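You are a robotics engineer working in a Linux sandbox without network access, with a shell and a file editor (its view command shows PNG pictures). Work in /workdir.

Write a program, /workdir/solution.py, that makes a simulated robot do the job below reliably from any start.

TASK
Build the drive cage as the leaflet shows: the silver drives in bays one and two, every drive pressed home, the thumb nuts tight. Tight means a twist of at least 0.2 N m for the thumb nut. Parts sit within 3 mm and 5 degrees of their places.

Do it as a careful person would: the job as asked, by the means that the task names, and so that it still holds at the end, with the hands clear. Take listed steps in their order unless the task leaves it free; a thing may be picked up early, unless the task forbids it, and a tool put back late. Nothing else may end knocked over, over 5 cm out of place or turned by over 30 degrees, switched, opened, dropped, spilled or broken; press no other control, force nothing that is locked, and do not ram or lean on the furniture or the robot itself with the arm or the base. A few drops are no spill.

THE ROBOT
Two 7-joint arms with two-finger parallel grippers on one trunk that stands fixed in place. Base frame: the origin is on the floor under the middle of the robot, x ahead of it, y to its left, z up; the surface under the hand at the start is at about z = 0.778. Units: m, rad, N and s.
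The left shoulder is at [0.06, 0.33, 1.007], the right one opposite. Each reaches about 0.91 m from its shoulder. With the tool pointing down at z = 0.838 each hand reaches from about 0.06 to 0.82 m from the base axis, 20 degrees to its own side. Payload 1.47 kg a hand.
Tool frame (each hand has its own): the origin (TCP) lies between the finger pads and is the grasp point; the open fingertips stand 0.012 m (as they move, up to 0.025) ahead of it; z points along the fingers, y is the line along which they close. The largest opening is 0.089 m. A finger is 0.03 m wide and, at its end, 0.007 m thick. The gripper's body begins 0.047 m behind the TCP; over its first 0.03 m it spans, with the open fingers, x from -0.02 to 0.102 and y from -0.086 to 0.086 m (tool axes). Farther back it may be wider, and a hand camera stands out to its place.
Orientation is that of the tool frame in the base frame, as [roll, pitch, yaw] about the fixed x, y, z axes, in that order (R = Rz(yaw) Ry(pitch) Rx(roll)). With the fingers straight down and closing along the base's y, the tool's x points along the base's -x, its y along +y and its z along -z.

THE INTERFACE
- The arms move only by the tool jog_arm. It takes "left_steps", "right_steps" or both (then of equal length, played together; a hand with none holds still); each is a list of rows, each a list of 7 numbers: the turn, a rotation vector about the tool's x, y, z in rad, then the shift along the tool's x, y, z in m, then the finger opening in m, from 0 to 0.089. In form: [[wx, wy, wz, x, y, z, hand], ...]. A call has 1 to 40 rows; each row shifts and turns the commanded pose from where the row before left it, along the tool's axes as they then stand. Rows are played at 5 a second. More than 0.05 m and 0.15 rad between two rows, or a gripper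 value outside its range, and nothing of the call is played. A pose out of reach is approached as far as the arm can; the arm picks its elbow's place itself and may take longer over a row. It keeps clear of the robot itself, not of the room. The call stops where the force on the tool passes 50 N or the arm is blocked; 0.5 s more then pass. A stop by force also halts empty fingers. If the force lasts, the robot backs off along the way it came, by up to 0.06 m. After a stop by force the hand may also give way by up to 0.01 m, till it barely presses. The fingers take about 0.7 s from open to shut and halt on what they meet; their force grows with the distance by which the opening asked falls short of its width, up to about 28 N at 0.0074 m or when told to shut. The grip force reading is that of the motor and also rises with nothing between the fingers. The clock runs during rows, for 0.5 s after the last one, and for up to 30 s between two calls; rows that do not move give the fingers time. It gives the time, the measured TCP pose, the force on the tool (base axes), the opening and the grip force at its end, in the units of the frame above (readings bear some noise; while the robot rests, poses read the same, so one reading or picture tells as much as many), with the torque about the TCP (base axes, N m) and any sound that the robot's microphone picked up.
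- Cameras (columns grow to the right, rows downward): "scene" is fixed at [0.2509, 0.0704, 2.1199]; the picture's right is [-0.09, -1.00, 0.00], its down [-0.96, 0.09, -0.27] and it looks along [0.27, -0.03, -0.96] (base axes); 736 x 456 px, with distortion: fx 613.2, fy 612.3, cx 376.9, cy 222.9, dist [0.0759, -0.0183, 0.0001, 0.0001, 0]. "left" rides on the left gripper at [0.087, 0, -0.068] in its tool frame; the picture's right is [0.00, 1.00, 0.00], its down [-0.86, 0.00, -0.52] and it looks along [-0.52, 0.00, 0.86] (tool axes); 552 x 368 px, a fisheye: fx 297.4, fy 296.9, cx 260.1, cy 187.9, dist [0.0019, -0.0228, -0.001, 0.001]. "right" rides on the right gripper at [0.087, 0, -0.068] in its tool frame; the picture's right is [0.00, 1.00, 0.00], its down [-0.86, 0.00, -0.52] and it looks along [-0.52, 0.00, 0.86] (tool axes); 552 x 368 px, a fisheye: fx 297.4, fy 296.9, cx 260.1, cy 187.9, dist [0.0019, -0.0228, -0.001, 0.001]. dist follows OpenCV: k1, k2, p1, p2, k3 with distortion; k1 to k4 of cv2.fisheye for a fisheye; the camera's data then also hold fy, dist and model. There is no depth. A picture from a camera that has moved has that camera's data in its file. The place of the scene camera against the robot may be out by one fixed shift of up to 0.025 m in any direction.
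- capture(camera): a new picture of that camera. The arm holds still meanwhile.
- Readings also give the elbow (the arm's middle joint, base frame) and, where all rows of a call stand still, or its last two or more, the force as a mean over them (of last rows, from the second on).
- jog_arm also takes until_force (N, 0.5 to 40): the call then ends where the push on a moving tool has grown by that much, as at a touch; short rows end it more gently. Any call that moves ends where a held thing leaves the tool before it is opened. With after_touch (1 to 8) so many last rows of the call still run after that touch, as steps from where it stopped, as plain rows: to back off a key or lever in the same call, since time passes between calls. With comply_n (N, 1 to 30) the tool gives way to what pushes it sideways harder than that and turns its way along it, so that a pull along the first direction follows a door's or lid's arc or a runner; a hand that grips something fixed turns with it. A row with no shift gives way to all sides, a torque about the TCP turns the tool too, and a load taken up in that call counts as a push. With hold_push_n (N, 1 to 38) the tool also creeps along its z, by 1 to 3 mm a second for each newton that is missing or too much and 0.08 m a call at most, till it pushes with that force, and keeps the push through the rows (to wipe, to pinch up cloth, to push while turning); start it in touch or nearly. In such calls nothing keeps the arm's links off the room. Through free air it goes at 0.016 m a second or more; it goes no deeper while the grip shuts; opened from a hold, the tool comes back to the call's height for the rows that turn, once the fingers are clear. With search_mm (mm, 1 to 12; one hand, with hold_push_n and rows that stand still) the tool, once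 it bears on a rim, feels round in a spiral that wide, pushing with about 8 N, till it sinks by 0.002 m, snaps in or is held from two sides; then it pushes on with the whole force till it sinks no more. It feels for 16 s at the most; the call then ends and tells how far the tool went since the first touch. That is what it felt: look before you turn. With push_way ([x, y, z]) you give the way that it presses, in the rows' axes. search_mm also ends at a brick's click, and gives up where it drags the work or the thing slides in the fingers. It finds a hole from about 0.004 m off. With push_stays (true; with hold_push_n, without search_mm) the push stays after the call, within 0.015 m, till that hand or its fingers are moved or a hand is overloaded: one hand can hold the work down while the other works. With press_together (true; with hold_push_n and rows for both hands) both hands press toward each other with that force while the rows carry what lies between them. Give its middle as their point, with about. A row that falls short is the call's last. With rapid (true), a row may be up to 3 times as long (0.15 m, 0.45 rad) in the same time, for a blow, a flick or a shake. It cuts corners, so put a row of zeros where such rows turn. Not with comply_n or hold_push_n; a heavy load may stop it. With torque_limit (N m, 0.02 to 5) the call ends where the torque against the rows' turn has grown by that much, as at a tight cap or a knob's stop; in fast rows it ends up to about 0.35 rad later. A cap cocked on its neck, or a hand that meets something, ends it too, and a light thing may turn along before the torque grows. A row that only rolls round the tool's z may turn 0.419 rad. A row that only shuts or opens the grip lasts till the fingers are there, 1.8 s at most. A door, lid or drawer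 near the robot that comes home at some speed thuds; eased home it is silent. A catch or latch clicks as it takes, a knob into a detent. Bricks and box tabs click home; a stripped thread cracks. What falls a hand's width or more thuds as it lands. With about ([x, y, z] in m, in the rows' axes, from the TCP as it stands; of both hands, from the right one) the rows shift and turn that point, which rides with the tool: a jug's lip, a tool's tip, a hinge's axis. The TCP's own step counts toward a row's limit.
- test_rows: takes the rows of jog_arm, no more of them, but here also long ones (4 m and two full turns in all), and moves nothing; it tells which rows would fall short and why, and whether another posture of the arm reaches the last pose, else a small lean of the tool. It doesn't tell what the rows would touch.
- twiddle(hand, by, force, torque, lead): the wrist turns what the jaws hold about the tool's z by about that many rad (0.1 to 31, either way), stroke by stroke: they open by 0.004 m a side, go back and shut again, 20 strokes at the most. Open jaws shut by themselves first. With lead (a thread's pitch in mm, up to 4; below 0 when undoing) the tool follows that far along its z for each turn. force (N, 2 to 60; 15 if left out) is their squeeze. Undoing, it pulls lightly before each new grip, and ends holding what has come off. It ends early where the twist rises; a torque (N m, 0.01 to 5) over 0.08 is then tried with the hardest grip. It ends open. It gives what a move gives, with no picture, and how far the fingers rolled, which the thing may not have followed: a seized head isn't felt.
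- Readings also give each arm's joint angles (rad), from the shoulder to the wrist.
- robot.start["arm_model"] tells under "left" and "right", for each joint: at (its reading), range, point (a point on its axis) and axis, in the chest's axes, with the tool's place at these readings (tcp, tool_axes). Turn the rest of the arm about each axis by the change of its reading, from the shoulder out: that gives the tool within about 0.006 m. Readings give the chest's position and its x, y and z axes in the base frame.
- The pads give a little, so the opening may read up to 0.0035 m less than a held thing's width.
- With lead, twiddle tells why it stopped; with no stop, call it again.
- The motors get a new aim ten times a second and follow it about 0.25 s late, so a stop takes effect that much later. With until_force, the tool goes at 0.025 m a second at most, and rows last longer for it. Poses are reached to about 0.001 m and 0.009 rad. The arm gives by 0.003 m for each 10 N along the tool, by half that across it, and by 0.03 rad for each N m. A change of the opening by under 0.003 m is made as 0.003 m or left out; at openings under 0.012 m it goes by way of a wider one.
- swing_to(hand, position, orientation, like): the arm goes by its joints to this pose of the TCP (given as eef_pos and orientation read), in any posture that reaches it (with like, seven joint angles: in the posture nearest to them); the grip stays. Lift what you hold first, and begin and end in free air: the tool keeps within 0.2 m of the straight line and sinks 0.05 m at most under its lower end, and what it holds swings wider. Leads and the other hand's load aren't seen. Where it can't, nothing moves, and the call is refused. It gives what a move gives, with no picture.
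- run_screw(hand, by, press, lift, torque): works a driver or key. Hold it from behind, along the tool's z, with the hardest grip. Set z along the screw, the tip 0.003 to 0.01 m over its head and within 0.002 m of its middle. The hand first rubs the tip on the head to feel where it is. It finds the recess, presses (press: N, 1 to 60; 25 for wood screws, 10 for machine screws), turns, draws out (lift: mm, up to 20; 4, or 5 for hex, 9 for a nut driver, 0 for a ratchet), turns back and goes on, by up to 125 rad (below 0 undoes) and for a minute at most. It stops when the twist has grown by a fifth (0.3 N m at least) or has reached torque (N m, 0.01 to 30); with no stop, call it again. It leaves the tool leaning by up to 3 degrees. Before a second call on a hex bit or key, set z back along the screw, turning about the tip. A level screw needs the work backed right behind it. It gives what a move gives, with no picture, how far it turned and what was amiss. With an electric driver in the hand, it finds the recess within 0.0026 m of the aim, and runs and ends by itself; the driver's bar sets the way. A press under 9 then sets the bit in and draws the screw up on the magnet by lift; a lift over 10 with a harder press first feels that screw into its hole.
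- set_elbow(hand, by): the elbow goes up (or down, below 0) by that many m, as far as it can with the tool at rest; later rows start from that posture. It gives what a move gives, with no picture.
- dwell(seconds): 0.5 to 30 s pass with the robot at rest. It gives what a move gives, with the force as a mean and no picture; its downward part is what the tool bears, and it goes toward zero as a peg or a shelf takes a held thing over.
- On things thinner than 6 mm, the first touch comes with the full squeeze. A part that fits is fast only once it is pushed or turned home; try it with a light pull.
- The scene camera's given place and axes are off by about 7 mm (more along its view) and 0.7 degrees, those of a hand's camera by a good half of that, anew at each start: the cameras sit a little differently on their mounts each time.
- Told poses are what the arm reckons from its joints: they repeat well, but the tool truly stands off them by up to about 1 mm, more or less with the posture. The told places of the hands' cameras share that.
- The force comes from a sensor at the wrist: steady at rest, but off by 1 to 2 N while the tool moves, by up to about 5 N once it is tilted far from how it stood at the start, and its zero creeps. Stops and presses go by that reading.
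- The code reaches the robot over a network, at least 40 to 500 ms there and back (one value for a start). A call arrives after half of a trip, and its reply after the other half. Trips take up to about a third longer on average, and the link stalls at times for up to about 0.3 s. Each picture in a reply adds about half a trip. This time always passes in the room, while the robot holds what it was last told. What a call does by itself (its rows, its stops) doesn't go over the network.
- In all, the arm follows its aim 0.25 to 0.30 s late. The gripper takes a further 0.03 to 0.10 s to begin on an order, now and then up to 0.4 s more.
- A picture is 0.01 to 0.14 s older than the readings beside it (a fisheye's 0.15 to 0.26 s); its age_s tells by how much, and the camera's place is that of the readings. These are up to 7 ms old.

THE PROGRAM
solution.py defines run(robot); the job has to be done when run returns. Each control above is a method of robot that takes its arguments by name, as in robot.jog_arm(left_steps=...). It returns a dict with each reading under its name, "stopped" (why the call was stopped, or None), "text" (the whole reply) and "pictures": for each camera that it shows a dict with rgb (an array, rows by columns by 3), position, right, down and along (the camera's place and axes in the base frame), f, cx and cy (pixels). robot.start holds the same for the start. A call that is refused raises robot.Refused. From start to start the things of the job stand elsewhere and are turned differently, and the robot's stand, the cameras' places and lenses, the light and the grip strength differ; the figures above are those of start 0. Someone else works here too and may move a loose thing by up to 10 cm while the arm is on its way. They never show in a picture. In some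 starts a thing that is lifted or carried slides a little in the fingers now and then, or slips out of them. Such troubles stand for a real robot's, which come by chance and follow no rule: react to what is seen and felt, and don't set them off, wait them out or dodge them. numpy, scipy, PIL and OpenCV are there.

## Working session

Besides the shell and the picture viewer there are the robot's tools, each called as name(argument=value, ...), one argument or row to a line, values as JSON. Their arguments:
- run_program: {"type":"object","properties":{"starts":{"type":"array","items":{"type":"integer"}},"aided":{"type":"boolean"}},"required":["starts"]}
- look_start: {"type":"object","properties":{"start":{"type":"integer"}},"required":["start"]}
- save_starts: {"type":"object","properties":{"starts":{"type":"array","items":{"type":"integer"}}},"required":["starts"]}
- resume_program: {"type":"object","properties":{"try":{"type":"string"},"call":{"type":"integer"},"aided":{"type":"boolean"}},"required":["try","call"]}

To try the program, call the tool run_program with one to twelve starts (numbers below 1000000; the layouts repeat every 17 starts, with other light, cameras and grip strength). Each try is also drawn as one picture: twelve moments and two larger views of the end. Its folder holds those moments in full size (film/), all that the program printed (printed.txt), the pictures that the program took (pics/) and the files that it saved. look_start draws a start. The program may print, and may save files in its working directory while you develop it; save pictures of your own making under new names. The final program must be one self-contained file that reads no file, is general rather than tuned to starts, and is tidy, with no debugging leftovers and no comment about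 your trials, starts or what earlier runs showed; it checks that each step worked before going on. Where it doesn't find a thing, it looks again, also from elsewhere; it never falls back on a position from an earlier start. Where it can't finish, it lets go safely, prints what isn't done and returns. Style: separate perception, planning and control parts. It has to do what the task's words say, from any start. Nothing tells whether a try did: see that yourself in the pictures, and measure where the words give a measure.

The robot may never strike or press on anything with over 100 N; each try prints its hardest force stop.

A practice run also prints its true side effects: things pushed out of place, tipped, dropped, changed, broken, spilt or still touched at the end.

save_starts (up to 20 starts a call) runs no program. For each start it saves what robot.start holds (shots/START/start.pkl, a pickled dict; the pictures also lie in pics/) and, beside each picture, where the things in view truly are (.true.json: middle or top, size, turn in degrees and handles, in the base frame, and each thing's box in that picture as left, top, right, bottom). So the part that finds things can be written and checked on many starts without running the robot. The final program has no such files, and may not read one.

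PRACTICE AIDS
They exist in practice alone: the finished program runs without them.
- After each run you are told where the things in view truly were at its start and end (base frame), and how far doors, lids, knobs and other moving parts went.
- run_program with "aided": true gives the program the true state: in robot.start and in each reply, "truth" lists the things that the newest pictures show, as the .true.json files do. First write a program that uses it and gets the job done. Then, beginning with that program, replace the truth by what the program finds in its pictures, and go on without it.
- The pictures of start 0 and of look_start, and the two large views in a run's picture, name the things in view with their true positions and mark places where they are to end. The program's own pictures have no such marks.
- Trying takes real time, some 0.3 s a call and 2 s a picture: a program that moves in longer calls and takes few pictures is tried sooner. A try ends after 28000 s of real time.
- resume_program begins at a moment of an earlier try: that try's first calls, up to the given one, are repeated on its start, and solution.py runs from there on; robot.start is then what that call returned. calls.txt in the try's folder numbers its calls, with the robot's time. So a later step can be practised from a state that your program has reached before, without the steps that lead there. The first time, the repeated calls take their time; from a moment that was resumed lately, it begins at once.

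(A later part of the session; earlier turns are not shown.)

```bash
cd /workdir; ls; wc -l src/*; diff -r src /tmp/src_v9 && echo same; ls runs | tail -15
```

```text
dev
pics
runs
shots
solution.py
src
start0
   191 src/00_geometry.py
   319 src/10_models.py
   325 src/20_perception.py
   414 src/30_finding.py
   274 src/40_planning.py
   390 src/50_choices.py
   208 src/60_control.py
   400 src/80_job.py
  2521 total
same
044_start316
044_start317
044_start318
044_start319
044_start321
045_start400
045_start401
045_start402
045_start403
045_start404
045_start405
045_start406
045_start407
045_start408
045_start411
```

```bash
cd /workdir; cat src/50_choices.py
```

```text
class Room:
    """What the arms have to keep clear of. Until there is a scene they keep high over the table."""

    TABLE = Boxes.spanning(((150, 1100), (-800, 900), (-50, 0)))
    UNSEEN = Boxes.spanning(((150, 1100), (-800, 900), (0, 140)), ((790, 1100), (-400, 400), (0, 270)))

    def __init__(self, arms):
        self.arms, self.scene, self.lost, self.unknown = arms, None, None, Boxes()
        self.at_home = {arm: (hand_boxes(89).moved(arm.home)
                              + arm.kinematics.links(arm.kinematics.solve(arm.home))).grown(25) for arm in arms}

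    def obstacles(self, *left_out):
        """The table, the things on it, and the room's wall at its right end, with room for the elbow to lean."""
        edge = -520 if self.scene is None else table_corners(self.scene.things)[0, 1]
        wall = Boxes.spanning(((100, 1100), (edge - 100, edge), (0, 900)),
                              ((-500, 100), (edge - 100, edge + Kinematics.LEAN), (0, 900)))
        room = self.TABLE + self.unknown + wall
        return room + (self.UNSEEN if self.scene is None else hull_of(self.scene.others(self.lost, *left_out)))

    def brink(self):
        """The drop before the table's near edge."""
        return Boxes.spanning(((-500, table_corners(self.scene.things)[0, 0]), (-900, 900), (0, 10)))

    def hazards(self, *left_out):
        """What a part should neither fall on nor be left near."""
        return hull_of(self.scene.others(*left_out)) + self.brink()

    def beware_of(self, thing, height=0):
        """Keeps the hands above that height round where a lost thing was; with None, nothing is lost any more."""
        self.lost, self.unknown = thing, Boxes()
        if thing is not None:
            x, y, _ = apply(thing.pose, thing.shape.middle())
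            self.unknown = Boxes.spanning(((x - 110, x + 110), (y - 110, y + 110), (0, height)))

    def space_now(self, arm, opening):
        """The space of an arm with the other one where it is."""
        obstacles = self.obstacles() + arm.other.boxes().grown(0 if arm.other.held else 15)
        return Space(arm.kinematics, arm.body() + hand_boxes(opening), obstacles)

    def space_alone(self, arm, body, margin, *left_out):
        """The space of an arm with the other one at home."""
        return Space(arm.kinematics, body, self.obstacles(*left_out) + self.at_home[arm.other], margin)

    def can_straighten(self, arm):
        """Whether there is room to swing the joints to their upright posture for the present pose."""
        kinematics, space = arm.kinematics, self.space_now(arm, arm.opening)
        upright, here = kinematics.solve(arm.target), inverse(kinematics.forward(arm.joints)[0]) @ arm.target
        if upright is None:
            return False
        postures = np.linspace(arm.joints, upright, 12)
        gaps = [kinematics.links(joints).gap(space.obstacles, 5) for joints in postures]
        poses = [kinematics.forward(joints)[0] @ here for joints in postures]
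        return min(gaps) > gaps[0] - 5 and space.gap(poses) > 7

    def route(self, arm, goal, opening):
        space = self.space_now(arm, opening)
        if arm.held is None:
            return Router(space).route(arm.target, arm.joints, goal, 42)
        load = arm.held.hull().corners().mean((0, 1))
        return Router(space, load, self.hazards()).route(arm.target, arm.joints, goal, 30)

    def clear_above(self, arm):
        """The pose straight above at which the held part, or else the hand, is clear of everything."""
        body, obstacles = arm.load() if arm.held else arm.body(), self.obstacles()
        for height in range(0, 260, 4):
            pose = raised(arm.target, height)
            if body.moved(pose).gap(obstacles) > 10 or arm.kinematics.solve(raised(pose, 8), arm.joints) is None:
                break
        return pose

    def clear_behind(self, arm):
        """The pose back along the empty fingers at which they are clear of everything."""
        hand, obstacles = hand_boxes(arm.width), self.obstacles() + arm.other.boxes()
        poses = [drawn_back(arm.target, back) for back in range(30, 150, 10)]
        return next((pose for pose in poses if hand.moved(pose).gap(obstacles) > 14), poses[-1])


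# ----------------------------------------------------------------------------
# Planning: from where to look
# ----------------------------------------------------------------------------

SURVEY_OPENING = 60

# Where the left camera is aimed to survey the table (x, y, distance, azimuth, elevation); the right one mirrors it.
VANTAGES = [(400, 330, 340, 0, 71), (540, 400, 340, 30, 74), (680, 300, 340, 0, 84), (790, 100, 380, 0, 107),
            (640, 40, 340, 0, 84), (520, 0, 320, 70, 69), (380, 30, 340, 0, 74), (520, 120, 320, -70, 69)]


def aim(camera, target, distance, azimuth, elevation, spin=0.0):
    """The tool pose from which the camera has the target in the middle of its picture, turned by spin."""
    eye = shift(*target) @ turn(Z, azimuth - 90) @ turn(X, elevation + 90) @ turn(Z, spin)
    return drawn_back(eye, distance) @ inverse(camera.pose)


def table_viewpoints(room, arm, offset):
    """Poses from which a hand's camera sees its half of the table; the offset makes them differ from time to time."""
    space = Space(arm.kinematics, hand_boxes(SURVEY_OPENING), room.obstacles())
    for x, y, distance, azimuth, elevation in VANTAGES:
        target = (x - offset, (y - offset) * arm.outward, 0)
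        pose = aim(arm.camera, target, distance, (azimuth + offset / 2) * arm.outward, elevation)
        if space.admits(pose) is not None:
            yield pose


def close_viewpoints(room, arm, target, swing):
    """Poses from which a hand's camera sees the target from several sides, as near as there is room."""
    space = room.space_alone(arm, hand_boxes(89), 12)
    for azimuth, elevation in ((0, 50), (60, 45), (120, 45), (180, 55), (-60, 55), (-120, 55), (90, 80)):
        for distance in range(240, 460, 40):
            poses = [aim(arm.camera, target, distance, (azimuth + swing) * arm.outward, elevation, spin)
                     for spin in range(0, 360, 45)]
            options = [(arm.kinematics.strain(joints), pose) for pose in poses
                       if (joints := space.admits(pose)) is not None and arm.kinematics.ease(joints) > 0.25]
            if options:
                yield cheapest(options)
                break


def watching_viewpoints(room, arm, poses, target):
    """Poses from which the idle hand sees the target from the side, while the other works at these poses."""
    worker, working = arm.other.kinematics, hand_boxes(30).moved(poses)
    for joints in map(worker.solve, poses):
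        working += Boxes() if joints is None else worker.links(joints)
    space = Space(arm.kinematics, hand_boxes(89), room.obstacles() + working.grown(25), 12)
    closing = np.degrees(np.arctan2(*poses[0][1::-1, 1]))

    def cost(choice):
        distance, azimuth, elevation, spin = choice
        askew = abs((azimuth - closing + 90) % 180 - 90)
        return (abs(askew - 25) / 25 + (elevation - 30) / 15 + (distance - 250) / 50 + abs(spin) / 60
                + abs(azimuth - 70 * arm.outward) / 100)

    azimuths = np.arange(0, 181, 15) * arm.outward
    for choice in sorted(itertools.product((250, 285, 330), azimuths, (30, 42), (0, -45, 45, -90, 90)), key=cost):
        pose = aim(arm.camera, target, *choice)
        eye = apply(pose, arm.camera.pose[:3, 3])
        joints = None if hand_boxes(30).moved(poses[0]).hide(eye, target[None]).any() else space.admits(pose)
        if joints is not None and arm.kinematics.ease(joints) > 0.25:
            yield pose


# ----------------------------------------------------------------------------
# Planning: which hand, which grip, and where things are put
# ----------------------------------------------------------------------------

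ARRIVAL = 22
STEEPEST = 70
PAD = np.array(list(itertools.product((-12, -6, 0, 6, 12), [0], -np.arange(0.5, 30))))


def fitting_grips(kind):
    """The grips with which a part can be fitted: either way round, and leaning where that is allowed."""
    tips = shift(z=fingertip(kind.grip.width))
    for lean, spin in itertools.product(kind.leans, spins(180)):
        pose = kind.grip.pose @ spin @ tips @ turn(Y, lean) @ inverse(tips)
        yield Grip(raised(pose, 15 * abs(np.sin(np.radians(lean)))), kind.grip.width)


def pinch_places(size):
    """Where the fingertips may go on a face of that size: across a broad one, or about the edges of a narrow one."""
    if size > 8:
        return np.linspace(1 - size / 2, size / 2 - 1, 7)
    return [-size / 2 - 5, 0.8 - size / 2, size / 2 - 0.8, size / 2 + 5]


def pinches(shape, box, tips, width):
    """The grips, each with a cost, that have the fingertips at that pose on one box of a shape, if they hold it."""
    touching = PAD[box.distances(apply(tips, PAD))[0] == 0]
    if len(touching) < 5:
        return []
    pose = drawn_back(tips, fingertip(width))
    lever = np.linalg.norm(apply(tips, touching.mean(0)) - shape.middle())
    for play in (12, 6, 3):
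        if (hand_boxes(width + 1.5) + hand_boxes(min(width + play, 89))).moved(pose).gap(shape.hull, 1) > 0.3:
            cost = lever / 40 + 0.4 * np.sqrt(len(PAD) / len(touching)) + 3 / play
            return [(cost, Grip(pose @ spin, width, play, touching[:, 2].min() > -6)) for spin in spins(180)]
    return []


def loose_grips(part):
    """Pinches from above on any one solid box of a part, however it lies: the surest hold first."""
    symmetries, options = KINDS[part.name].symmetries, []
    solids = zip(part.shape.boxes.poses, part.shape.hull.halves)
    for (centre, half), axis, angle in itertools.product(solids, range(3), range(0, 360, 15)):
        frame = centre @ make_pose(np.roll(np.eye(3), axis - 1, axis=0))
        across, width, along = 2 * np.roll(half, 1 - axis)
        lean = min(lean_of(part.pose @ symmetry @ frame @ turn(Y, angle)) for symmetry in symmetries)
        if width > 82 or lean > STEEPEST:
            continue
        for x, z in itertools.product(pinch_places(across), pinch_places(along)):
            found = pinches(part.shape, Boxes([centre], [half]), frame @ shift(x, 0, z) @ turn(Y, angle), width)
            options += [(cost + lean / 40, grip) for cost, grip in found]
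    slants = NUT_SLANTS if part.name == "nut" and tilt_of(part.pose) > 60 else []
    return slants + by_cost(options)


def between_hands(taking, middle, outward):
    """In the giving hand's frame: a frame at a part's middle, with the two wrists above it to the left and right."""
    left = unit(taking[:3, 2] - Z) * outward
    up = unit(np.cross(np.cross(left, -taking[:3, 2] - Z + 1e-3 * X), left))
    return make_pose(np.c_[np.cross(left, up), left, up], middle)


class Pick:
    """A hand with a grip, and the tool's poses at the part and short of it."""

    def __init__(self, arm, grip, pose, hover, joints):
        self.arm, self.grip, self.pose, self.hover, self.joints = arm, grip, pose, hover, joints


class Planner:
    """Chooses how parts are taken, passed from hand to hand, put down and fitted.

    held is always a part's pose in the tool frame, and width the opening of the fingers on it.
    """

    def __init__(self, room):
        self.room, self.arms, self.scene = room, room.arms, room.scene

    def reach_for(self, arm, part, grip, pose):
        """A pick at that tool pose, if the open hand can get there along its fingers."""
        hand = hand_boxes(grip.opening) + hand_boxes(grip.width)
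        space = self.room.space_alone(arm, hand, 0.8, part)
        if space.gap(pose) < space.margin:
            return None
        everything = self.room.obstacles()
        for back in range(40, 130, 10):
            if hand.moved(drawn_back(pose, back)).gap(everything) > 10:
                way = [drawn_back(pose, back * share) for share in (0, 0.25, 0.5, 0.75, 1)]
                joints = space.admits(*way) if space.joints(raised(pose, 40)) is not None else None
                return None if joints is None else Pick(arm, grip, pose, way[-1], joints)
        return None

    def lowest_release(self, part, seated, width):
        """The lowest pose over the seated one at which the fingers have room to let go."""
        hand, obstacles = hand_boxes(width) + hand_boxes(width + 6), self.room.obstacles(part)
        for height in range(110):
            if hand.moved(raised(seated, height)).gap(obstacles, 3) > 1.2:
                return raised(seated, height)
        return raised(seated, 110)

    def placing(self, arm, part, seat, held, width):
        """The seat turned the easiest way for a part held so, with the joints there; None if it cannot go in."""
        kind, options = KINDS[part.name], []
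        space = self.room.space_alone(arm, hand_boxes(width), 1.0, part)
        for symmetry in kind.symmetries:
            seated = self.scene.cage.pose @ seat @ symmetry @ inverse(held)
            if lean_of(seated) > 50 or arm.kinematics.solve(seated) is None:
                continue
            release = self.lowest_release(part, seated, width)
            joints = space.admits(release, raised(seated, kind.entry + ARRIVAL - seat[2, 3]))
            if joints is not None and (release - seated)[2, 3] < min(kind.engaged - seat[2, 3], 45):
                options.append((arm.kinematics.strain(joints), (seat @ symmetry, joints)))
        return cheapest(options)

    def direct_pick(self, part, seat):
        """The easiest pick after which the same hand can fit the part, if there is one."""
        kind, options = KINDS[part.name], []
        for arm, grip in itertools.product(self.arms, fitting_grips(kind)):
            picks = [self.reach_for(arm, part, grip, part.pose @ symmetry @ grip.pose) for symmetry in kind.symmetries]
            placing = any(picks) and self.placing(arm, part, seat, inverse(grip.pose), grip.width)
            if placing:
                options += [(arm.kinematics.strain(pick.joints, placing[1]) + lean_of(grip.pose) / 15, pick)
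                            for pick in filter(None, picks)]
        return cheapest(options)

    def loose_picks(self, part):
        arms = sorted(self.arms, key=lambda arm: apart(arm.home, part.pose)[0])
        for grip, arm in itertools.product(loose_grips(part), arms):
            poses = [part.pose @ symmetry @ grip.pose for symmetry in KINDS[part.name].symmetries]
            picks = [self.reach_for(arm, part, grip, pose) for pose in poses if lean_of(pose) < STEEPEST]
            if any(picks):
                yield cheapest((arm.kinematics.strain(pick.joints) + lean_of(pick.pose) / 10, pick)
                               for pick in filter(None, picks))

    def loose_pick(self, part, seat):
        """A pick of any sort: for choice one after which the part can be fitted or passed to the other hand."""
        tried = []
        for pick in itertools.islice(self.loose_picks(part), 80):
            hold = pick.arm, part, seat, inverse(pick.grip.pose), pick.grip.width
            if self.placing(*hold) or self.meeting(*hold):
                return pick
            tried.append(pick)
        if not tried:
            raise Lost(part, "seems to lie where neither hand can take it")
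        return tried[0]

    def upright(self, point, opening, part):
        """The arm and the pose, fingers down, with which a point on the cage is reached most easily."""
        hand, obstacles, options = hand_boxes(opening), self.room.obstacles(part), []
        for arm, heading in itertools.product(self.arms, range(0, 360, 15)):
            pose = tool_pose(point, heading)
            joints = Space(arm.kinematics, hand, obstacles, 1.0).admits(pose, raised(pose, 40))
            if joints is not None:
                away = np.dot(apart(arm.target, pose), (0.005, 0.02))
                options.append((arm.kinematics.strain(joints) + away, (arm, pose)))
        if not options:
            raise Trouble(f"neither hand reaches the {part.name} in the cage")
        return cheapest(options)

    def resting_place(self, arm):
        """The tool's pose that leaves the held part on the bare table, face down, turned and with room all round."""
        part = arm.held
        spots = np.array(list(itertools.product(range(300, 601, 20), range(-360, 401, 20), [5])))
        detours = sum(np.linalg.norm(spots[:, :2] - place, axis=1) for place in (arm.pose[:2, 3], (450, 0)))
        crowding = np.maximum(140 - self.room.hazards().distances(spots).min(0), 0)
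        spots = spots[np.argsort(detours + 10 * crowding)[:150]]
        space = self.room.space_alone(arm, arm.body(), 8)
        for tool in (arm.pose, tool_pose((0, 0, 0), yaw_of(arm.pose))):
            level = levelled(part.shape, tool @ part.pose)
            level = shift(*-apply(level, part.shape.middle())[:2]) @ level
            for spot, yaw in itertools.product(spots, (90, -90, 45, -45, 0)):
                pose = shift(*spot[:2]) @ turn(Z, yaw) @ level @ inverse(part.pose)
                if space.admits(raised(pose, arm.slide + 30)) is not None and space.joints(pose) is not None:
                    return pose
        raise Trouble(f"there is no room to put the {part.name} down")

    def meeting_places(self, part):
        """Frames in which the hands may meet: low, over the bare table and with the wrists up for choice."""
        spots = np.array(list(itertools.product(range(300, 601, 50), range(-200, 201, 50), (90, 140, 190))))
        nearest = self.room.hazards(part).distances(spots * [1, 1, 0] + 5 * Z).min(0)
        risks = spots[:, 2] / 60 + 5 * np.clip(1 - nearest / 120, 0, 1) + np.abs(spots[:, 1]) / 200
        turns = itertools.product((0, -30, 30), (0, -30, 30, -60, 60, -90, 90, -135, 135, 180), (0, -20, 20))
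        places = by_cost((risk + np.abs(angles).sum() / 40, (spot, angles))
                         for angles in turns for spot, risk in zip(spots, risks))
        return [shift(*spot) @ turn(Z, yaw) @ turn(Y, pitch) @ turn(X, roll)
                for spot, (yaw, pitch, roll) in places[:3000]]

    def takings(self, taker, part, seat, held, giving_hand):
        """Grips for fitting a part that is in the other hand, each with its pose in that hand's frame."""
        kind, found = KINDS[part.name], []
        for short, grip in itertools.product((0, 2.5), fitting_grips(kind)):
            grip = Grip(drawn_back(grip.pose, short), grip.width)
            hand = (hand_boxes(grip.opening) + hand_boxes(grip.width)).moved([shift(z=-back) for back in (0, 25, 50)])
            poses = [held @ symmetry @ grip.pose for symmetry in kind.symmetries]
            poses = [pose for pose in poses if hand.moved(pose).gap(giving_hand) > 2.5]
            if poses and len(found) < 4 and self.placing(taker, part, seat, inverse(grip.pose), grip.width):
                found += [(grip, pose) for pose in poses]
        return found

    def meeting(self, giver, part, seat, held, width):
        """The pose at which a hand can offer a part held so, and the other hand's pick there; None if there is none."""
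        taker, obstacles, middle = giver.other, self.room.obstacles(part), apply(held, part.shape.middle())
        giving_hand = hand_boxes(width) + hand_boxes(min(width + 10, 89))
        giving = Space(giver.kinematics, giving_hand + part.shape.hull.moved(held), obstacles, 22)
        takings = [(grip, pose, inverse(between_hands(pose, middle, giver.outward)))
                   for grip, pose in self.takings(taker, part, seat, held, giving_hand)]
        for place, (grip, taking, frame) in itertools.product(self.meeting_places(part) if takings else (), takings):
            offer = place @ frame
            joints = giving.admits(offer, drawn_back(offer, 40))
            if joints is None or giver.kinematics.ease(joints) < 0.2:
                continue
            pose, hover = offer @ taking, drawn_back(offer @ taking, 50)
            giving_arm = giver.kinematics.links(joints).grown(10)
            joints = Space(taker.kinematics, hand_boxes(grip.opening), obstacles + giving_arm, 15).admits(pose, hover)
            if joints is not None and taker.kinematics.ease(joints) > 0.2:
                return offer, Pick(taker, grip, pose, hover, joints)
        return None

    def better_sites(self):
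        """Where the cage would be clearly better built than where its floor is, the best place first.

        A good site is level, before the robot, with the numbers toward it and with room all round.
        """
        floor, cage = self.scene.cage, Boxes.spanning(((-76, 76), (-58, 58), (0, ROD_TOP)))
        wishes = [(thing.hull(), 70 if thing.name in RACKS else 55) for thing in self.scene.others(floor)]
        wishes.append((self.room.brink(), 55))
        middle = np.array([table_corners(self.scene.things)[0, 0] / 2 + 325, 0])

        def cost(pose):
            crowding = sum((wish - cage.moved(pose).gap(hull, wish)) ** 2 for hull, wish in wishes)
            askew = 3 * abs(yaw_of(pose) + 90) + 200 * tilt_of(pose)
            return crowding / 4 + np.linalg.norm(pose[:2, 3] - middle) + askew

        sites = [shift(x, y) @ turn(Z, -90) for x in range(330, 531, 15) for y in range(-150, 181, 15)]
        limit = cost(floor.pose) - 70
        return by_cost(option for option in zip(map(cost, sites), sites) if option[0] < limit)

    def floor_pick(self, site):
        """The easiest pick by a rod with which the floor can be set on the site, if there is one."""
        floor, options = self.scene.cage, []
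        for arm, (x, y), spin in itertools.product(self.arms, RODS, spins(180)):
            grip = Grip(tool_pose((x, y, 107), np.degrees(np.arctan2(y, x)) + 90) @ spin, 4.3)
            pick = self.reach_for(arm, floor, grip, floor.pose @ grip.pose)
            placing = self.reach_for(arm, floor, grip, site @ grip.pose)
            if pick and placing:
                options.append((arm.kinematics.strain(pick.joints, placing.joints), pick))
        return cheapest(options)
```

```bash
cd /workdir; cat src/80_job.py
```

```text
# ----------------------------------------------------------------------------
# The job: looking for things
# ----------------------------------------------------------------------------

class Lookout:
    """Takes the cameras round the table: to survey it, and to find what has been lost."""

    CLEAR = 0.33

    def __init__(self, motion):
        self.motion, self.room, self.rounds = motion, motion.room, 0

    def look_from(self, viewpoints, opening, *arguments):
        """Takes a picture at each of the viewpoints that an empty hand can get to."""
        views = []
        for arm in self.room.arms:
            self.motion.go_home(arm.other)
            for pose in () if arm.held else viewpoints(self.room, arm, *arguments):
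                if self.motion.go(arm, pose, opening):
                    views.append(arm.look())
        return views

    def survey(self):
        """Finds all the things of the job, if need be with a second round of pictures from elsewhere."""
        for arm in self.room.arms:
            arm.play(glide(arm.target, at_height(arm.target, 350)), SURVEY_OPENING)
        views = []
        for arm in self.room.arms:
            arm.swing(arm.home)
            arm.play([], rest=3)
            views.append(arm.look())
        for offset in (0, 50):
            views += self.look_from(table_viewpoints, SURVEY_OPENING, offset)
            survey = Survey(views, SURVEY_OPENING)
            if not survey.missing():
                return Scene(survey.itemised())
        raise Trouble("not found: " + ", ".join(survey.missing()))

    def fresh_offset(self):
        """A number below 60 that differs from one round of pictures to the next."""
        self.rounds += 1
        return 23 * self.rounds % 60

    def look_round(self, thing, seat):
        """Looks at where a thing is thought to be, from many sides, and again at a doubtful find. Gives the find."""
        views, score = [], 0.0
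        for _ in range(2):
            if score < self.CLEAR:
                middle = apply(thing.pose, thing.shape.middle())[:2]
                views += self.look_from(close_viewpoints, 89, np.r_[middle, 30], self.fresh_offset() - 30)
                #D log('LOCATE',thing.name,fmt(thing.pose),len(views)); note_locate(thing,seat,len(views))
                score = self.room.scene.locate(views, thing, seat, (middle - 200, middle + 200))
        return thing.pose, score

    def look_for(self, thing, seat):
        """Seeks a lost thing where it was and then all over the table, with the hands out of where it might be."""
        room, last, height = self.room, thing.pose, thing.hull().corners()[..., 2].max()
        room.beware_of(thing, height)
        for arm in room.arms:
            self.motion.rise(arm)
        while height > 20 and any(arm.boxes().gap(room.unknown) < 9 for arm in room.arms):
            height -= 10
            room.beware_of(thing, height)
        find = self.look_round(thing, seat)
        if find[1] < self.CLEAR:
            views = self.look_from(table_viewpoints, 89, self.fresh_offset())
            #D log('WHOLE TABLE',thing.name,len(views))
            if room.scene.locate(views, thing, seat, WORK_AREA) > Search.FAINT:
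                find = best_find([find, self.look_round(thing, seat)])
        if find[1] < Search.FAINT:
            thing.pose = last
            raise Trouble(f"the {thing.name} is not to be seen")
        thing.pose = find[0]
        #D log('FOUND',thing.name,fmt(thing.pose),'%.2f'%find[1],truth_near(thing))
        room.beware_of(None)


# ----------------------------------------------------------------------------
# The job: taking, passing and leaving parts
# ----------------------------------------------------------------------------

class Handler:
    """Gets parts into and out of the hands."""

    def __init__(self, motion):
        self.motion, self.scene, self.planner = motion, motion.room.scene, Planner(motion.room)

    def grasp(self, part, pick):
        """Shuts the fingers on a part, after a last look at it, and checks its width between them."""
        arm, grip = pick.arm, pick.grip
        self.motion.move(arm, pick.hover, grip.opening)
        relative = inverse(arm.other.pose @ part.pose if part.holder else part.pose) @ pick.pose
        views = [arm.look(), arm.other.look()] if part.holder else [arm.look()]
        self.scene.confirm_for_grasp(views, part)
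        pose = part.pose_in(views[0]) @ relative
        hover = pose @ inverse(pick.pose) @ pick.hover
        advance = max(fingertip(grip.width) - fingertip(grip.opening), 0)
        way = [*glide(arm.target, hover), *creep(hover, pose, 4)]
        if grip.shallow:
            way += creep(pose, drawn_back(pose, -advance - 4), 1.5)
        stopped = arm.play(way, until_force=4 if grip.shallow else 6)
        if not stopped or difference(pose, arm.pose)[2] > -4:
            #D log('  at',difference(pose,arm.pose)[:3],bool(stopped))
            arm.play([drawn_back(arm.pose, advance)] if stopped else [], rest=1)
            arm.play([], grip.width - 11, rest=1)
            #D log('  grip',part.name,arm.width,arm.force)
            if -3.5 < arm.width - grip.width < 6:
                return
            arm.play([], grip.opening, rest=1)
        arm.play(glide(arm.target, hover))
        raise Lost(part, "was missed by the fingers")

    def take(self, part, pick):
        self.grasp(part, pick)
        pick.arm.hold(part, pick.grip)
        if self.motion.rise(pick.arm):
            self.let_go(pick.arm)
            raise Lost(part, "is caught on something")

    def let_go(self, arm, gap=6):
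        arm.part_with()
        arm.play([], arm.width + gap, rest=1)
        self.motion.withdraw(arm)

    def put_down(self, arm, pose):
        """Sets the held part on the table, with the tool about at that pose."""
        self.motion.move(arm, raised(pose, arm.slide + 30))
        arm.play(creep(arm.target, raised(pose, -4), 3), until_force=6)
        self.let_go(arm, 12)

    def lay_aside(self, arm):
        """Lays the held part on the bare table, to be looked for and taken afresh."""
        part = arm.held
        self.motion.rise(arm)
        self.put_down(arm, self.planner.resting_place(arm))
        raise Lost(part, "had to be put down")

    def hand_over(self, giver, seat):
        """Passes the held part to the other hand so that it can be fitted, or else lays it aside."""
        part = giver.held
        offer, pick = self.planner.meeting(giver, part, seat, part.pose, giver.width) or self.lay_aside(giver)
        #D log('HAND OVER',fmt(offer),fmt(pick.pose))
        self.motion.go_home(pick.arm)
        self.motion.move(giver, offer)
        pick.pose, pick.hover = (giver.pose @ inverse(offer) @ pose for pose in (pick.pose, pick.hover))
        self.grasp(part, pick)
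        giver.held = None
        pick.arm.hold(part, pick.grip)
        giver.play([], giver.width + 10, rest=1)
        self.motion.withdraw(giver)
        self.motion.go_home(giver)

    def set_floor(self):
        """Sets the cage's floor where both hands can work on it, unless it stands well as it is."""
        floor = self.scene.cage
        for site in self.planner.better_sites()[:20]:
            pick = self.planner.floor_pick(site)
            #D log('SITE',fmt(floor.pose),'->',fmt(site),bool(pick))
            if pick is not None:
                self.take(floor, pick)
                self.put_down(pick.arm, site @ pick.grip.pose)
                floor.pose = site
                self.scene.confirm([pick.arm.look()], floor)
                return
        if tilt_of(floor.pose) > 1.5:
            raise Lost(floor, "does not stand level")


# ----------------------------------------------------------------------------
# The job: fitting a part
# ----------------------------------------------------------------------------

class Fitter:
    """Brings a part into its seat in the cage: one hand guides it while the other one watches."""

    def __init__(self, handler):
        self.handler, self.motion, self.planner, self.scene = handler, handler.motion, handler.planner, handler.scene

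    def fit(self, part, seat):
        """Takes a part on from wherever it is till it is fast in its seat."""
        while not self.scene.is_in_guides(part, seat):
            if part.holder is None:
                self.fetch(part, seat)
            arm = next(arm for arm in self.planner.arms if arm.held is part)
            placing = self.planner.placing(arm, part, seat, part.pose, arm.width)
            if placing is None:
                self.handler.hand_over(arm, seat)
            else:
                self.insert(arm, part, placing[0])
        if part.name == "nut":
            self.screw_down(part, seat)
        else:
            self.press(part, seat)
        self.scene.absorb(part, seat)

    def fetch(self, part, seat):
        pick = self.planner.direct_pick(part, seat)
        if pick is None:
            pick = self.planner.loose_pick(part, seat)
        else:
            held = inverse(pick.grip.pose)
            turned_seat = self.planner.placing(pick.arm, part, seat, held, pick.grip.width)[0]
            self.watch(pick.arm.other, part, turned_seat, held)
            self.scene.confirm([pick.arm.other.look()], self.scene.cage)
        #D log('PART',part.name,pick.arm.side,fmt(pick.pose),'%.1f'%pick.grip.width,pick.grip.opening,pick.grip.shallow)
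        self.handler.take(part, pick)

    def watch(self, watcher, part, seat, held):
        """Brings the idle hand to where it sees the part go in."""
        kind, seated = KINDS[part.name], self.scene.cage.pose @ seat @ inverse(held)
        poses = [raised(seated, kind.entry + ARRIVAL - seat[2, 3]),
                 self.planner.lowest_release(part, seated, kind.grip.width)]
        target = apply(self.scene.cage.pose, (*seat[:2, 3] * (part.name == "nut"), kind.entry))
        for pose in itertools.islice(watching_viewpoints(self.motion.room, watcher, poses, target), 8):
            if is_near(watcher.target, pose, 8, 3) or self.motion.reach(watcher, pose, 89):
                return
        raise Trouble("there is no room for the second hand to watch")

    def tool_for(self, part, seat, height):
        """The tool's pose that has the held part over its seat, its underside at that height."""
        return self.scene.cage.pose @ at_height(seat, height) @ inverse(part.pose)

    def height_in(self, arm):
        """How high the underside of the held part is in the cage."""
        return (inverse(self.scene.cage.pose) @ arm.pose @ arm.held.pose)[2, 3]

    def line_up(self, arm, part, seat):
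        """Measures and corrects till the held part hangs just over its guides."""
        self.watch(arm.other, part, seat, part.pose)
        for _ in range(4):
            self.scene.measure_held([arm.look(), arm.other.look()], part)
            goal = self.tool_for(part, seat, KINDS[part.name].entry + 4)
            #D log('  line up',difference(arm.pose,goal)*[1,1,1,57,57,57])
            close = is_near(at_height(arm.pose, goal[2, 3]), goal, 1.5, 1) and apart(arm.pose, goal)[0] < 4
            arm.play(glide(arm.target, goal, 6), rest=2, until_force=8)
            if close:
                return

    def lower(self, arm, height, stride, **options):
        """Takes the held part straight toward a height. Tells why it stopped, if it did."""
        return arm.play(creep(arm.target, raised(arm.target, height - self.height_in(arm)), stride), **options)

    def enter(self, arm, kind):
        """Lowers the lined-up part till its guides have it, feeling round where it catches. Tells whether they have."""
        for _ in range(3):
            if self.lower(arm, kind.engaged - 2, 2, until_force=5) and self.height_in(arm) > kind.engaged:
                #D log('  caught',arm.held.name,'%.1f'%self.height_in(arm),arm.force)
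                arm.feel_in(3)
                #D log('  felt','%.1f'%self.height_in(arm))
            if self.height_in(arm) < kind.engaged + 0.5:
                return True
            if self.height_in(arm) > kind.entry - 3:
                break
        return False

    def insert(self, arm, part, seat):
        """Leads the held part into its guides as far as the fingers can follow, lets go, and looks that it is in."""
        kind = KINDS[part.name]
        self.motion.move(arm, self.tool_for(part, seat, kind.entry + ARRIVAL))
        for _ in range(3):
            self.line_up(arm, part, seat)
            if self.enter(arm, kind):
                break
            self.lower(arm, kind.entry + 4, 3, until_force=8)
        else:
            raise Trouble(f"the {part.name} does not go in")
        if part.name != "nut":
            seated = raised(arm.target, seat[2, 3] - self.height_in(arm))
            release = self.planner.lowest_release(part, seated, arm.width)
            self.lower(arm, seat[2, 3] + (release - seated)[2, 3], 4, until_force=8, comply_n=2)
        #D log('  release',part.name,'%.1f'%self.height_in(arm),arm.force)
        arm.target = arm.pose
        self.handler.let_go(arm)
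        self.scene.find_in_guides([arm.look(), arm.other.look()], part, seat)

    def press(self, part, seat):
        """Presses a part home with the shut fingers, and feels that it sits at its height.

        One that stands proud is rubbed till it sinks; so is the cover, which may hang on one rod unnoticed.
        """
        kind, standing = KINDS[part.name], max((inverse(self.scene.cage.pose @ seat) @ part.pose)[2, 3], 0)
        point = apply(self.scene.cage.pose @ seat, kind.press) + fingertip(0) * Z
        arm, over = self.planner.upright(point + (standing + 12) * Z, 0, part)
        self.motion.move(arm, over, 0)
        touched = arm.play(creep(over, at_height(over, point[2] - 5), 2.5), until_force=3)
        #D log('  touch','%.1f'%(arm.pose[2,3]-point[2]),arm.force)
        for attempt in range(3 if touched else 0):
            if attempt:
                arm.feel_in(2)
            arm.play([], rest=10, hold_push_n=kind.force)
            #D log('  press','%.1f'%(arm.pose[2,3]-point[2]),arm.force)
            if arm.pose[2, 3] < point[2] + 2 and (attempt or part.name != "cover"):
                break
        height, arm.target = arm.pose[2, 3] - point[2], arm.pose
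        self.motion.withdraw(arm)
        if not touched or abs(height) > 2.8:
            raise Lost(part, "does not sit at its height")

    def screw_down(self, nut, seat):
        """Runs a nut down its rod stroke by stroke, tightens it, and looks that it sits on the cover."""
        grip = KINDS["nut"].grip
        arm, over = self.planner.upright(apply(self.scene.cage.pose @ seat, 53 * Z), 36, nut)
        self.motion.go_home(arm.other)
        self.motion.move(arm, over, 36)
        if arm.play(creep(over, raised(over, -25), 4), until_force=5):
            raise Lost(nut, "is in the fingers' way")
        for _ in range(14):
            arm.roll(-2.2, 34)
            arm.play([], 0, rest=1)
            #D log('  stroke',arm.width,arm.force)
            if abs(arm.width - grip.width) > 3:
                raise Lost(nut, "is not between the fingers")
            if arm.roll(2.2, 0, torque_limit=0.12):
                break
            arm.play([], 34, rest=1)
        tight = arm.twiddle(by=5, lead=0.8, torque=NUT_TORQUE)
        arm.play([], 36, rest=1)
        self.motion.withdraw(arm)
        self.scene.find_in_guides([arm.look()], nut, seat)
        #D log('  nut','tight' if tight else 'LOOSE')
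        if not tight or (inverse(self.scene.cage.pose @ seat) @ nut.pose)[2, 3] > 3.5:
            raise Trouble("the nut is not tight")


# ----------------------------------------------------------------------------
# The job: the leaflet's steps, in order
# ----------------------------------------------------------------------------

class Builder:
    TRIES = 12

    def __init__(self, robot):
        self.arms = list(Rig(robot).arms.values())
        self.room = Room(self.arms)
        self.motion = Motion(self.room)
        self.lookout, self.handler, self.steps = Lookout(self.motion), None, list(LEAFLET)

    def build(self):
        scene = self.room.scene = self.lookout.survey()
        self.handler = Handler(self.motion)
        fitter = Fitter(self.handler)
        self.persist(self.handler.set_floor)
        while self.steps:
            name, seat = self.steps[0]
            part = min(scene.named(name), key=lambda part: apart(part.pose, scene.cage.pose)[0])
            self.persist(functools.partial(fitter.fit, part, seat), part, seat)
            del self.steps[0]

    def persist(self, step, part=None, seat=None):
        """Tries a step again after trouble.

        What was lost is looked for first, and a part that has twice come to nothing in the hand is laid aside.
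        """
        lost, setbacks = None, 0
        for _ in range(self.TRIES):
            try:
                if lost is not None:
                    self.lookout.look_for(lost, seat if lost is part else None)
                    lost = None
                for arm in self.arms:
                    if arm.held is not None and setbacks > 1:
                        arm.slide = arm.LONG_SLIDE
                        self.handler.lay_aside(arm)
                return step()
            except Trouble as trouble:
                #D log('TROUBLE',trouble)
                print(f"Trying again: {trouble}.")
                setbacks = setbacks + 1 if any(arm.held for arm in self.arms) else 0
                if isinstance(trouble, Lost) and trouble.thing.holder is None:
                    lost = trouble.thing
        raise Trouble("no further try is left")

    def retire(self):
        """Sets down whatever is still held, on the bare table if it can, and takes the hands clear."""
        for arm in self.arms:
            with contextlib.suppress(Trouble):
                if arm.held is not None:
                    self.handler.lay_aside(arm)
            with contextlib.suppress(Trouble):
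                if arm.held is not None:
                    arm.play(creep(arm.target, at_height(arm.target, 10), 4), until_force=5)
                    self.handler.let_go(arm)
        for arm in self.arms:
            with contextlib.suppress(Trouble):
                self.motion.rise(arm)
                self.motion.go_home(arm)


def run(robot):
    builder = Builder(robot)
    try:
        builder.build()
        print("The cage is built, with its drives pressed home and its nuts tight.")
    except Exception as error:
        #D import traceback; log('GAVE UP',traceback.format_exc())
        left = Counter(name for name, _ in builder.steps)
        print(f"Stopping: {error}. Not fitted: " + ", ".join(f"{name} ({count})" for name, count in left.items()) + ".")
    builder.retire()
```

```bash
cd /workdir; cat src/60_control.py; cat dev/h.py dev/rec.py dev/drop.py dev/build.py
```

```text
# ----------------------------------------------------------------------------
# Control: the robot's calls
# ----------------------------------------------------------------------------

class Arm:
    """One arm with its gripper and camera.

    target is the pose last commanded, pose the one measured, and slide how much lower a held part may hang.
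    """

    SLIDE, LONG_SLIDE = 14, 45

    def __init__(self, rig, side):
        self.rig, self.side, self.held, self.camera = rig, side, None, None
        self.outward, self.slide = 1 if side == "left" else -1, self.SLIDE
        self.home = tool_pose((300, 40 + 420 * self.outward, 290))
        self.read(rig.robot.start)
        self.target, self.opening = self.pose, min(self.width, 89.0)
        self.kinematics = Kinematics(rig.robot.start, side)

    @property
    def other(self):
        return self.rig.arms["right" if self.side == "left" else "left"]

    def read(self, reply):
        def value(name):
            return np.array(reply[f"{self.side}_{name}"], float)

        rotation = Rotation.from_euler("xyz", value("orientation")).as_matrix()
        self.pose = make_pose(rotation, value("eef_pos") * 1000 - TABLE_HEIGHT * Z)
        self.width, self.joints = float(value("width")) * 1000, value("joint angles")
        #D self.force = value("wrist_force")

    def body(self):
        """Boxes round the hand and what it holds, in the tool frame."""
        return hand_boxes(self.width) + self.load()

    def load(self):
        """Boxes round the held part, and round where it would be if it slid down in the fingers."""
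        if self.held is None:
            return Boxes()
        return self.held.hull().moved([shift(), shift(*-self.slide * self.target[2, :3])])

    def hold(self, part, grip):
        self.held, self.slide = part, self.SLIDE
        part.holder, part.pose = self.side, inverse(grip.pose)

    def part_with(self):
        """Counts the held part as no longer in this hand."""
        part, self.held = self.held, None
        part.holder, part.pose = None, self.pose @ part.pose
        return part

    def boxes(self):
        return self.body().moved(self.pose) + self.kinematics.links(self.joints)

    def play(self, poses, opening=None, rest=0, **options):
        """Leads the tool through the poses and then rests for some rows. Tells why it stopped, if it did."""
        if opening is not None:
            self.opening = float(np.clip(opening, 0, 89))
        poses = [self.target, *poses]
        poses += poses[-1:] * rest
        changes = [difference(a, b) for a, b in zip(poses, poses[1:])]
        rows = [[*change[3:].tolist(), *(change[:3] / 1000).tolist(), self.opening / 1000] for change in changes]
        stopped = None
        for first in range(0, len(rows), 40):
            stopped = self.rig.call("jog_arm", **{f"{self.side}_steps": rows[first:first + 40]}, **options)["stopped"]
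            if stopped:
                break
        self.target = poses[-1]
        distance, angle = apart(self.target, self.pose)
        if stopped or distance > 6 or (rest > 1 and angle > 0.8):
            #D if not stopped and not options: log('  resync',self.side,'%.1f %.1f'%(distance,angle))
            self.target = self.pose
        elif rest > 1 and distance > 1.5:
            #D if not options: log('  sync',self.side,'%.1f %.1f'%(distance,angle))
            self.target = make_pose(self.target[:3, :3], self.pose[:3, 3])
        if self.held is not None and (self.width < self.opening + 1 or "left the tool" in (stopped or "")):
            raise Lost(self.part_with(), f"slipped out of the {self.side} hand")
        return stopped

    def feel_in(self, reach):
        """Feels round with a part that bears on a rim, and lets it sink where it finds its way."""
        self.play([], rest=40, hold_push_n=6, search_mm=reach, push_way=(-self.pose[2, :3]).tolist())
        self.target = self.pose

    def swing(self, pose):
        """Goes by the joints to a pose, where the elbow ends upright."""
        self.rig.call("swing_to", hand=self.side, like=self.kinematics.solve(pose).tolist(),
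                      position=((pose[:3, 3] + TABLE_HEIGHT * Z) / 1000).tolist(),
                      orientation=Rotation.from_matrix(pose[:3, :3]).as_euler("xyz").tolist())
        #D if apart(pose,self.pose)[0]>2: log('  swing err',self.side,apart(pose,self.pose))
        self.target = pose if apart(pose, self.pose)[0] < 6 else self.pose

    def raise_elbow(self):
        self.rig.call("set_elbow", hand=self.side, by=0.15)
        self.target = self.pose

    def roll(self, end, opening, **options):
        """Turns the tool about its fingers' line, till the wrist stands so many rad clockwise from its middle."""
        tool, _, axes = self.kinematics.forward(self.joints)
        angle = end - self.joints[6] * np.sign(axes[6] @ tool[:3, 2])
        count = int(abs(angle) / 0.4) + 1
        return self.play([self.target @ turn(Z, np.degrees(angle) * step / count) for step in range(1, count + 1)],
                         opening, **options)

    def twiddle(self, **arguments):
        """Tells whether the twist rose to the torque asked for."""
        self.rig.call("twiddle", hand=self.side, **arguments)
        self.target, self.opening = self.pose, self.width
        return "rose to the torque" in self.rig.text

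    def look(self):
        picture = self.rig.call("capture", camera=self.side)["pictures"][self.side]
        self.camera = self.camera or Camera(self.side, picture, self.pose)
        arms = self.rig.arms.values()
        hands = sum((hand_boxes(arm.width).moved(arm.pose) for arm in arms), Boxes())
        return View(self.camera, picture, {arm.side: arm.pose for arm in arms}, hands)


class Rig:
    """The robot with both arms, which take their readings from every reply."""

    def __init__(self, robot):
        self.robot, self.text = robot, ""
        self.arms = {side: Arm(self, side) for side in ("left", "right")}

    def call(self, name, **arguments):
        try:
            reply = getattr(self.robot, name)(**arguments)
        except self.robot.Refused as refusal:
            raise Trouble(f"{name} was refused: {refusal}") from refusal
        for arm in self.arms.values():
            if f"{arm.side}_eef_pos" in reply:
                arm.read(reply)
        self.text = reply["text"]
        return reply


class Motion:
    """Moves the hands about the room."""

    def __init__(self, room):
        self.room = room

    def straighten(self, arm):
        """Brings an elbow that has strayed back upright, with the tool staying where it is."""
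        if arm.kinematics.stray(arm.joints) > 0.6 and self.room.can_straighten(arm):
            #D log('  straighten',arm.side,arm.joints)
            with contextlib.suppress(Trouble):
                arm.swing(arm.target)
        if arm.kinematics.stray(arm.joints) > 1.3:
            #D log('  elbow',arm.side,'%.1f'%arm.kinematics.stray(arm.joints),arm.joints)
            arm.raise_elbow()

    def follow(self, arm, route, opening):
        """Plays a route, and tells whether the arm kept to it."""
        while route:
            self.straighten(arm)
            if not is_near(arm.target, route[0], 49, 8.5):
                #D log('  off route',arm.side,apart(arm.target,route[0]),arm.joints)
                return False
            stretch = arm.kinematics.upright_stretch(arm.joints, route)
            route = route[len(stretch):]
            if arm.play(stretch, opening, rest=0 if route else 3):
                raise Trouble(f"the {arm.side} arm was stopped on its way")
        return True

    def go(self, arm, goal, opening):
        """Takes a free way to the goal, and tells whether there is one that the arm can keep to."""
        if is_near(arm.target, goal, 0.5, 0.3) and opening == arm.opening:
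            return True
        for _ in range(3):
            #D t0=_time.time()
            route = self.room.route(arm, goal, opening)
            if route is None:
                #D log('  no way',arm.side,fmt(goal))
                break
            if self.follow(arm, route, opening):
                #D log('  move',arm.side,fmt(goal),len(route),'rows %.1fs'%(_time.time()-t0),'err %.1f'%apart(goal,arm.pose)[0],arm.joints)
                return True
        return False

    def reach(self, arm, goal, opening):
        """The same, but if need be the fingers are set first and the other arm goes home."""
        if self.go(arm, goal, opening):
            return True
        self.go(arm, arm.target, opening)
        if arm.other.held is None:
            self.go(arm.other, arm.other.home, arm.other.opening)
        return self.go(arm, goal, opening)

    def move(self, arm, goal, opening=None):
        if not self.reach(arm, goal, arm.opening if opening is None else opening):
            raise Trouble(f"the {arm.side} hand finds no free way")

    def go_home(self, arm):
        self.move(arm, arm.home)

    def rise(self, arm):
        """Goes straight up till the hand and what it holds are clear. Tells why it stopped, if it did."""
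        return arm.play(creep(arm.target, self.room.clear_above(arm), 5), until_force=20)

    def withdraw(self, arm):
        """Draws the empty fingers back along their length till they are clear."""
        arm.play(glide(arm.target, self.room.clear_behind(arm), 15), rest=3)
import sys; sys.path.insert(0,'/workdir/dev')
from dry import *
def restore(run,n=None):
    """a dry builder in the state of a shot"""
    R=load(run); s=[x for x in R['shots'] if n is None or x['n']<=n][-1]
    V,sc,S=state(R,s['n']); B=builder(run,sc.things); B.scene=B.room.scene=B.planner.scene=B.handler.scene=B.fitter.scene=sc
    for a in B.arms:
        a.pose=a.target=s['tools'][a.side]; a.joints=s['joints'][a.side]; a.width=a.opening=min(s['widths'][a.side],89); a.held=next((t for t in sc.things if t.holder==a.side),None)
    B.done=len(s['fitted']); B.shot=s
    return B
import pickle as _pickle, time as _time, os as _os
np.set_printoptions(precision=1,suppress=True,linewidth=200)
LOG=open('log.txt','w'); REC={'shots':[]}; NCALL=[0]; NOW=[0]; T0=_time.time(); BUILDER=[]
def log(*a): print(f'[{NCALL[0]} {NOW[0]:.0f}s]',*[np.array2string(x,precision=2) if isinstance(x,np.ndarray) and np.abs(x).max()<1 and len(x)==2 else x for x in a],file=LOG,flush=True)
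def fmt(p): return f'({p[0,3]:.1f},{p[1,3]:.1f},{p[2,3]:.1f}) yaw {yaw_of(p):.1f} tilt {tilt_of(p):.1f}'
_call=Rig.call
def call(self,name,**a):
    NCALL[0]+=1
    r=_call(self,name,**a); NOW[0]=r.get('t',NOW[0]); self.reply=r
    for l in r['text'].splitlines():
        if 'heard' in l: log('    ',l[:80])
    if r.get('stopped') and 'as much as was asked' not in r['stopped']: log('     STOP',r['stopped'][:110])
    if name=='capture':
        B=BUILDER[-1] if BUILDER else None
        REC['shots'].append(dict(n=NCALL[0],side=a['camera'],tools={k:m.pose for k,m in self.arms.items()},widths={k:m.width for k,m in self.arms.items()},joints={k:m.joints for k,m in self.arms.items()},mounts={k:m.camera and m.camera.pose for k,m in self.arms.items()},truth=r.get('truth'),
            things=B and B.room.scene and [(t.name,t.pose,t.holder) for t in B.room.scene.things],fitted=B and B.room.scene and list(getattr(B.room.scene,'fitted',[]))))
        _pickle.dump(REC,open('rec.pkl','wb'))
    return r
Rig.call=call
def truth_near(thing):
    key={'floor':'floor','wall':'wall','silver drive':'flash','black drive':'disk','nut':'nut'}.get(thing.name,thing.name)
    m=apply(thing.pose,thing.shape.middle()); T=[(np.array(t['centre'])*1e3-778*Z,t['yaw'],t['tilt']) for s in REC['shots'][-12:] for t in s['truth'] or [] if key in t['name']]
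    return 'middle',m,'truth',min(T,key=lambda t:np.linalg.norm(t[0]-m),default=None)
def note_locate(thing,hints,count):
    REC.setdefault('locates',[]).append(dict(index=BUILDER[-1].room.scene.things.index(thing),hints=hints,ns=[s['n'] for s in REC['shots'][len(REC['shots'])-count:]])); _pickle.dump(REC,open('rec.pkl','wb'))
_init=Builder.__init__
def init(self,robot): _init(self,robot); BUILDER.append(self)
Builder.__init__=init
_run=run
def run(robot):
    log('env',_os.cpu_count(),_os.environ.get('OMP_NUM_THREADS'),_os.environ.get('OPENBLAS_NUM_THREADS'))
    try: _run(robot)
    except Exception:
        import traceback; log(traceback.format_exc()); print('EXC',traceback.format_exc().splitlines()[-1])
    log('real %.0f cpu %.0f'%(_time.time()-T0,_time.process_time()))
# test of the recovery: lets parts fall on purpose somewhere on their carry
_rng=np.random.default_rng(int.from_bytes(_os.urandom(4),'little')); DROPPED=set()
CHANCE={'floor':0.2,'backplane':0.25,'wall':0.25,'divider':0.08,'silver drive':0.2,'black drive':0.2,'cover':0.3,'nut':0.25}
_play=Arm.play
def play(self,poses,opening=None,rest=0,**o):
    poses=list(poses)
    if self.held is not None and len(poses)>12 and not o and id(self.held) not in DROPPED:
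        DROPPED.add(id(self.held))
        if _rng.random()<CHANCE[self.held.name]:
            k=int(_rng.integers(1,len(poses)-2)); log('TEST DROP',self.held.name,k,len(poses),fmt(poses[k]@self.held.pose))
            if k>36: _play(self,poses[:k-30]); poses=poses[k-30:]; k=30
            ps=[self.target,*poses[:k+3]]; ch=[difference(a,b) for a,b in zip(ps,ps[1:])]
            rows=[[*c[3:].tolist(),*(c[:3]/1000).tolist(),0.0 if i<k else (self.width+7)/1000] for i,c in enumerate(ch)]
            self.rig.call('jog_arm',**{self.side+'_steps':rows}); self.target=self.pose; self.opening=min(self.width,89)
            raise Lost(self.part_with(),'was let fall as a test')
    return _play(self,poses,opening,rest,**o)
Arm.play=play
import glob,sys,re
def source(debug=False):
    s=''.join(open(f).read() for f in sorted(glob.glob('/workdir/src/*.py')))
    return re.sub(r'(?m)^( *)#D (.*\n)', r'\1\2' if debug else '', s)
if __name__=='__main__':
    s=source(len(sys.argv)>1)
    for extra in sys.argv[1:]: s+='\n\n'+open(extra).read()
    open('/workdir/solution.py','w').write(s); compile(s,'solution.py','exec'); print(len(s.splitlines()),'lines')
```

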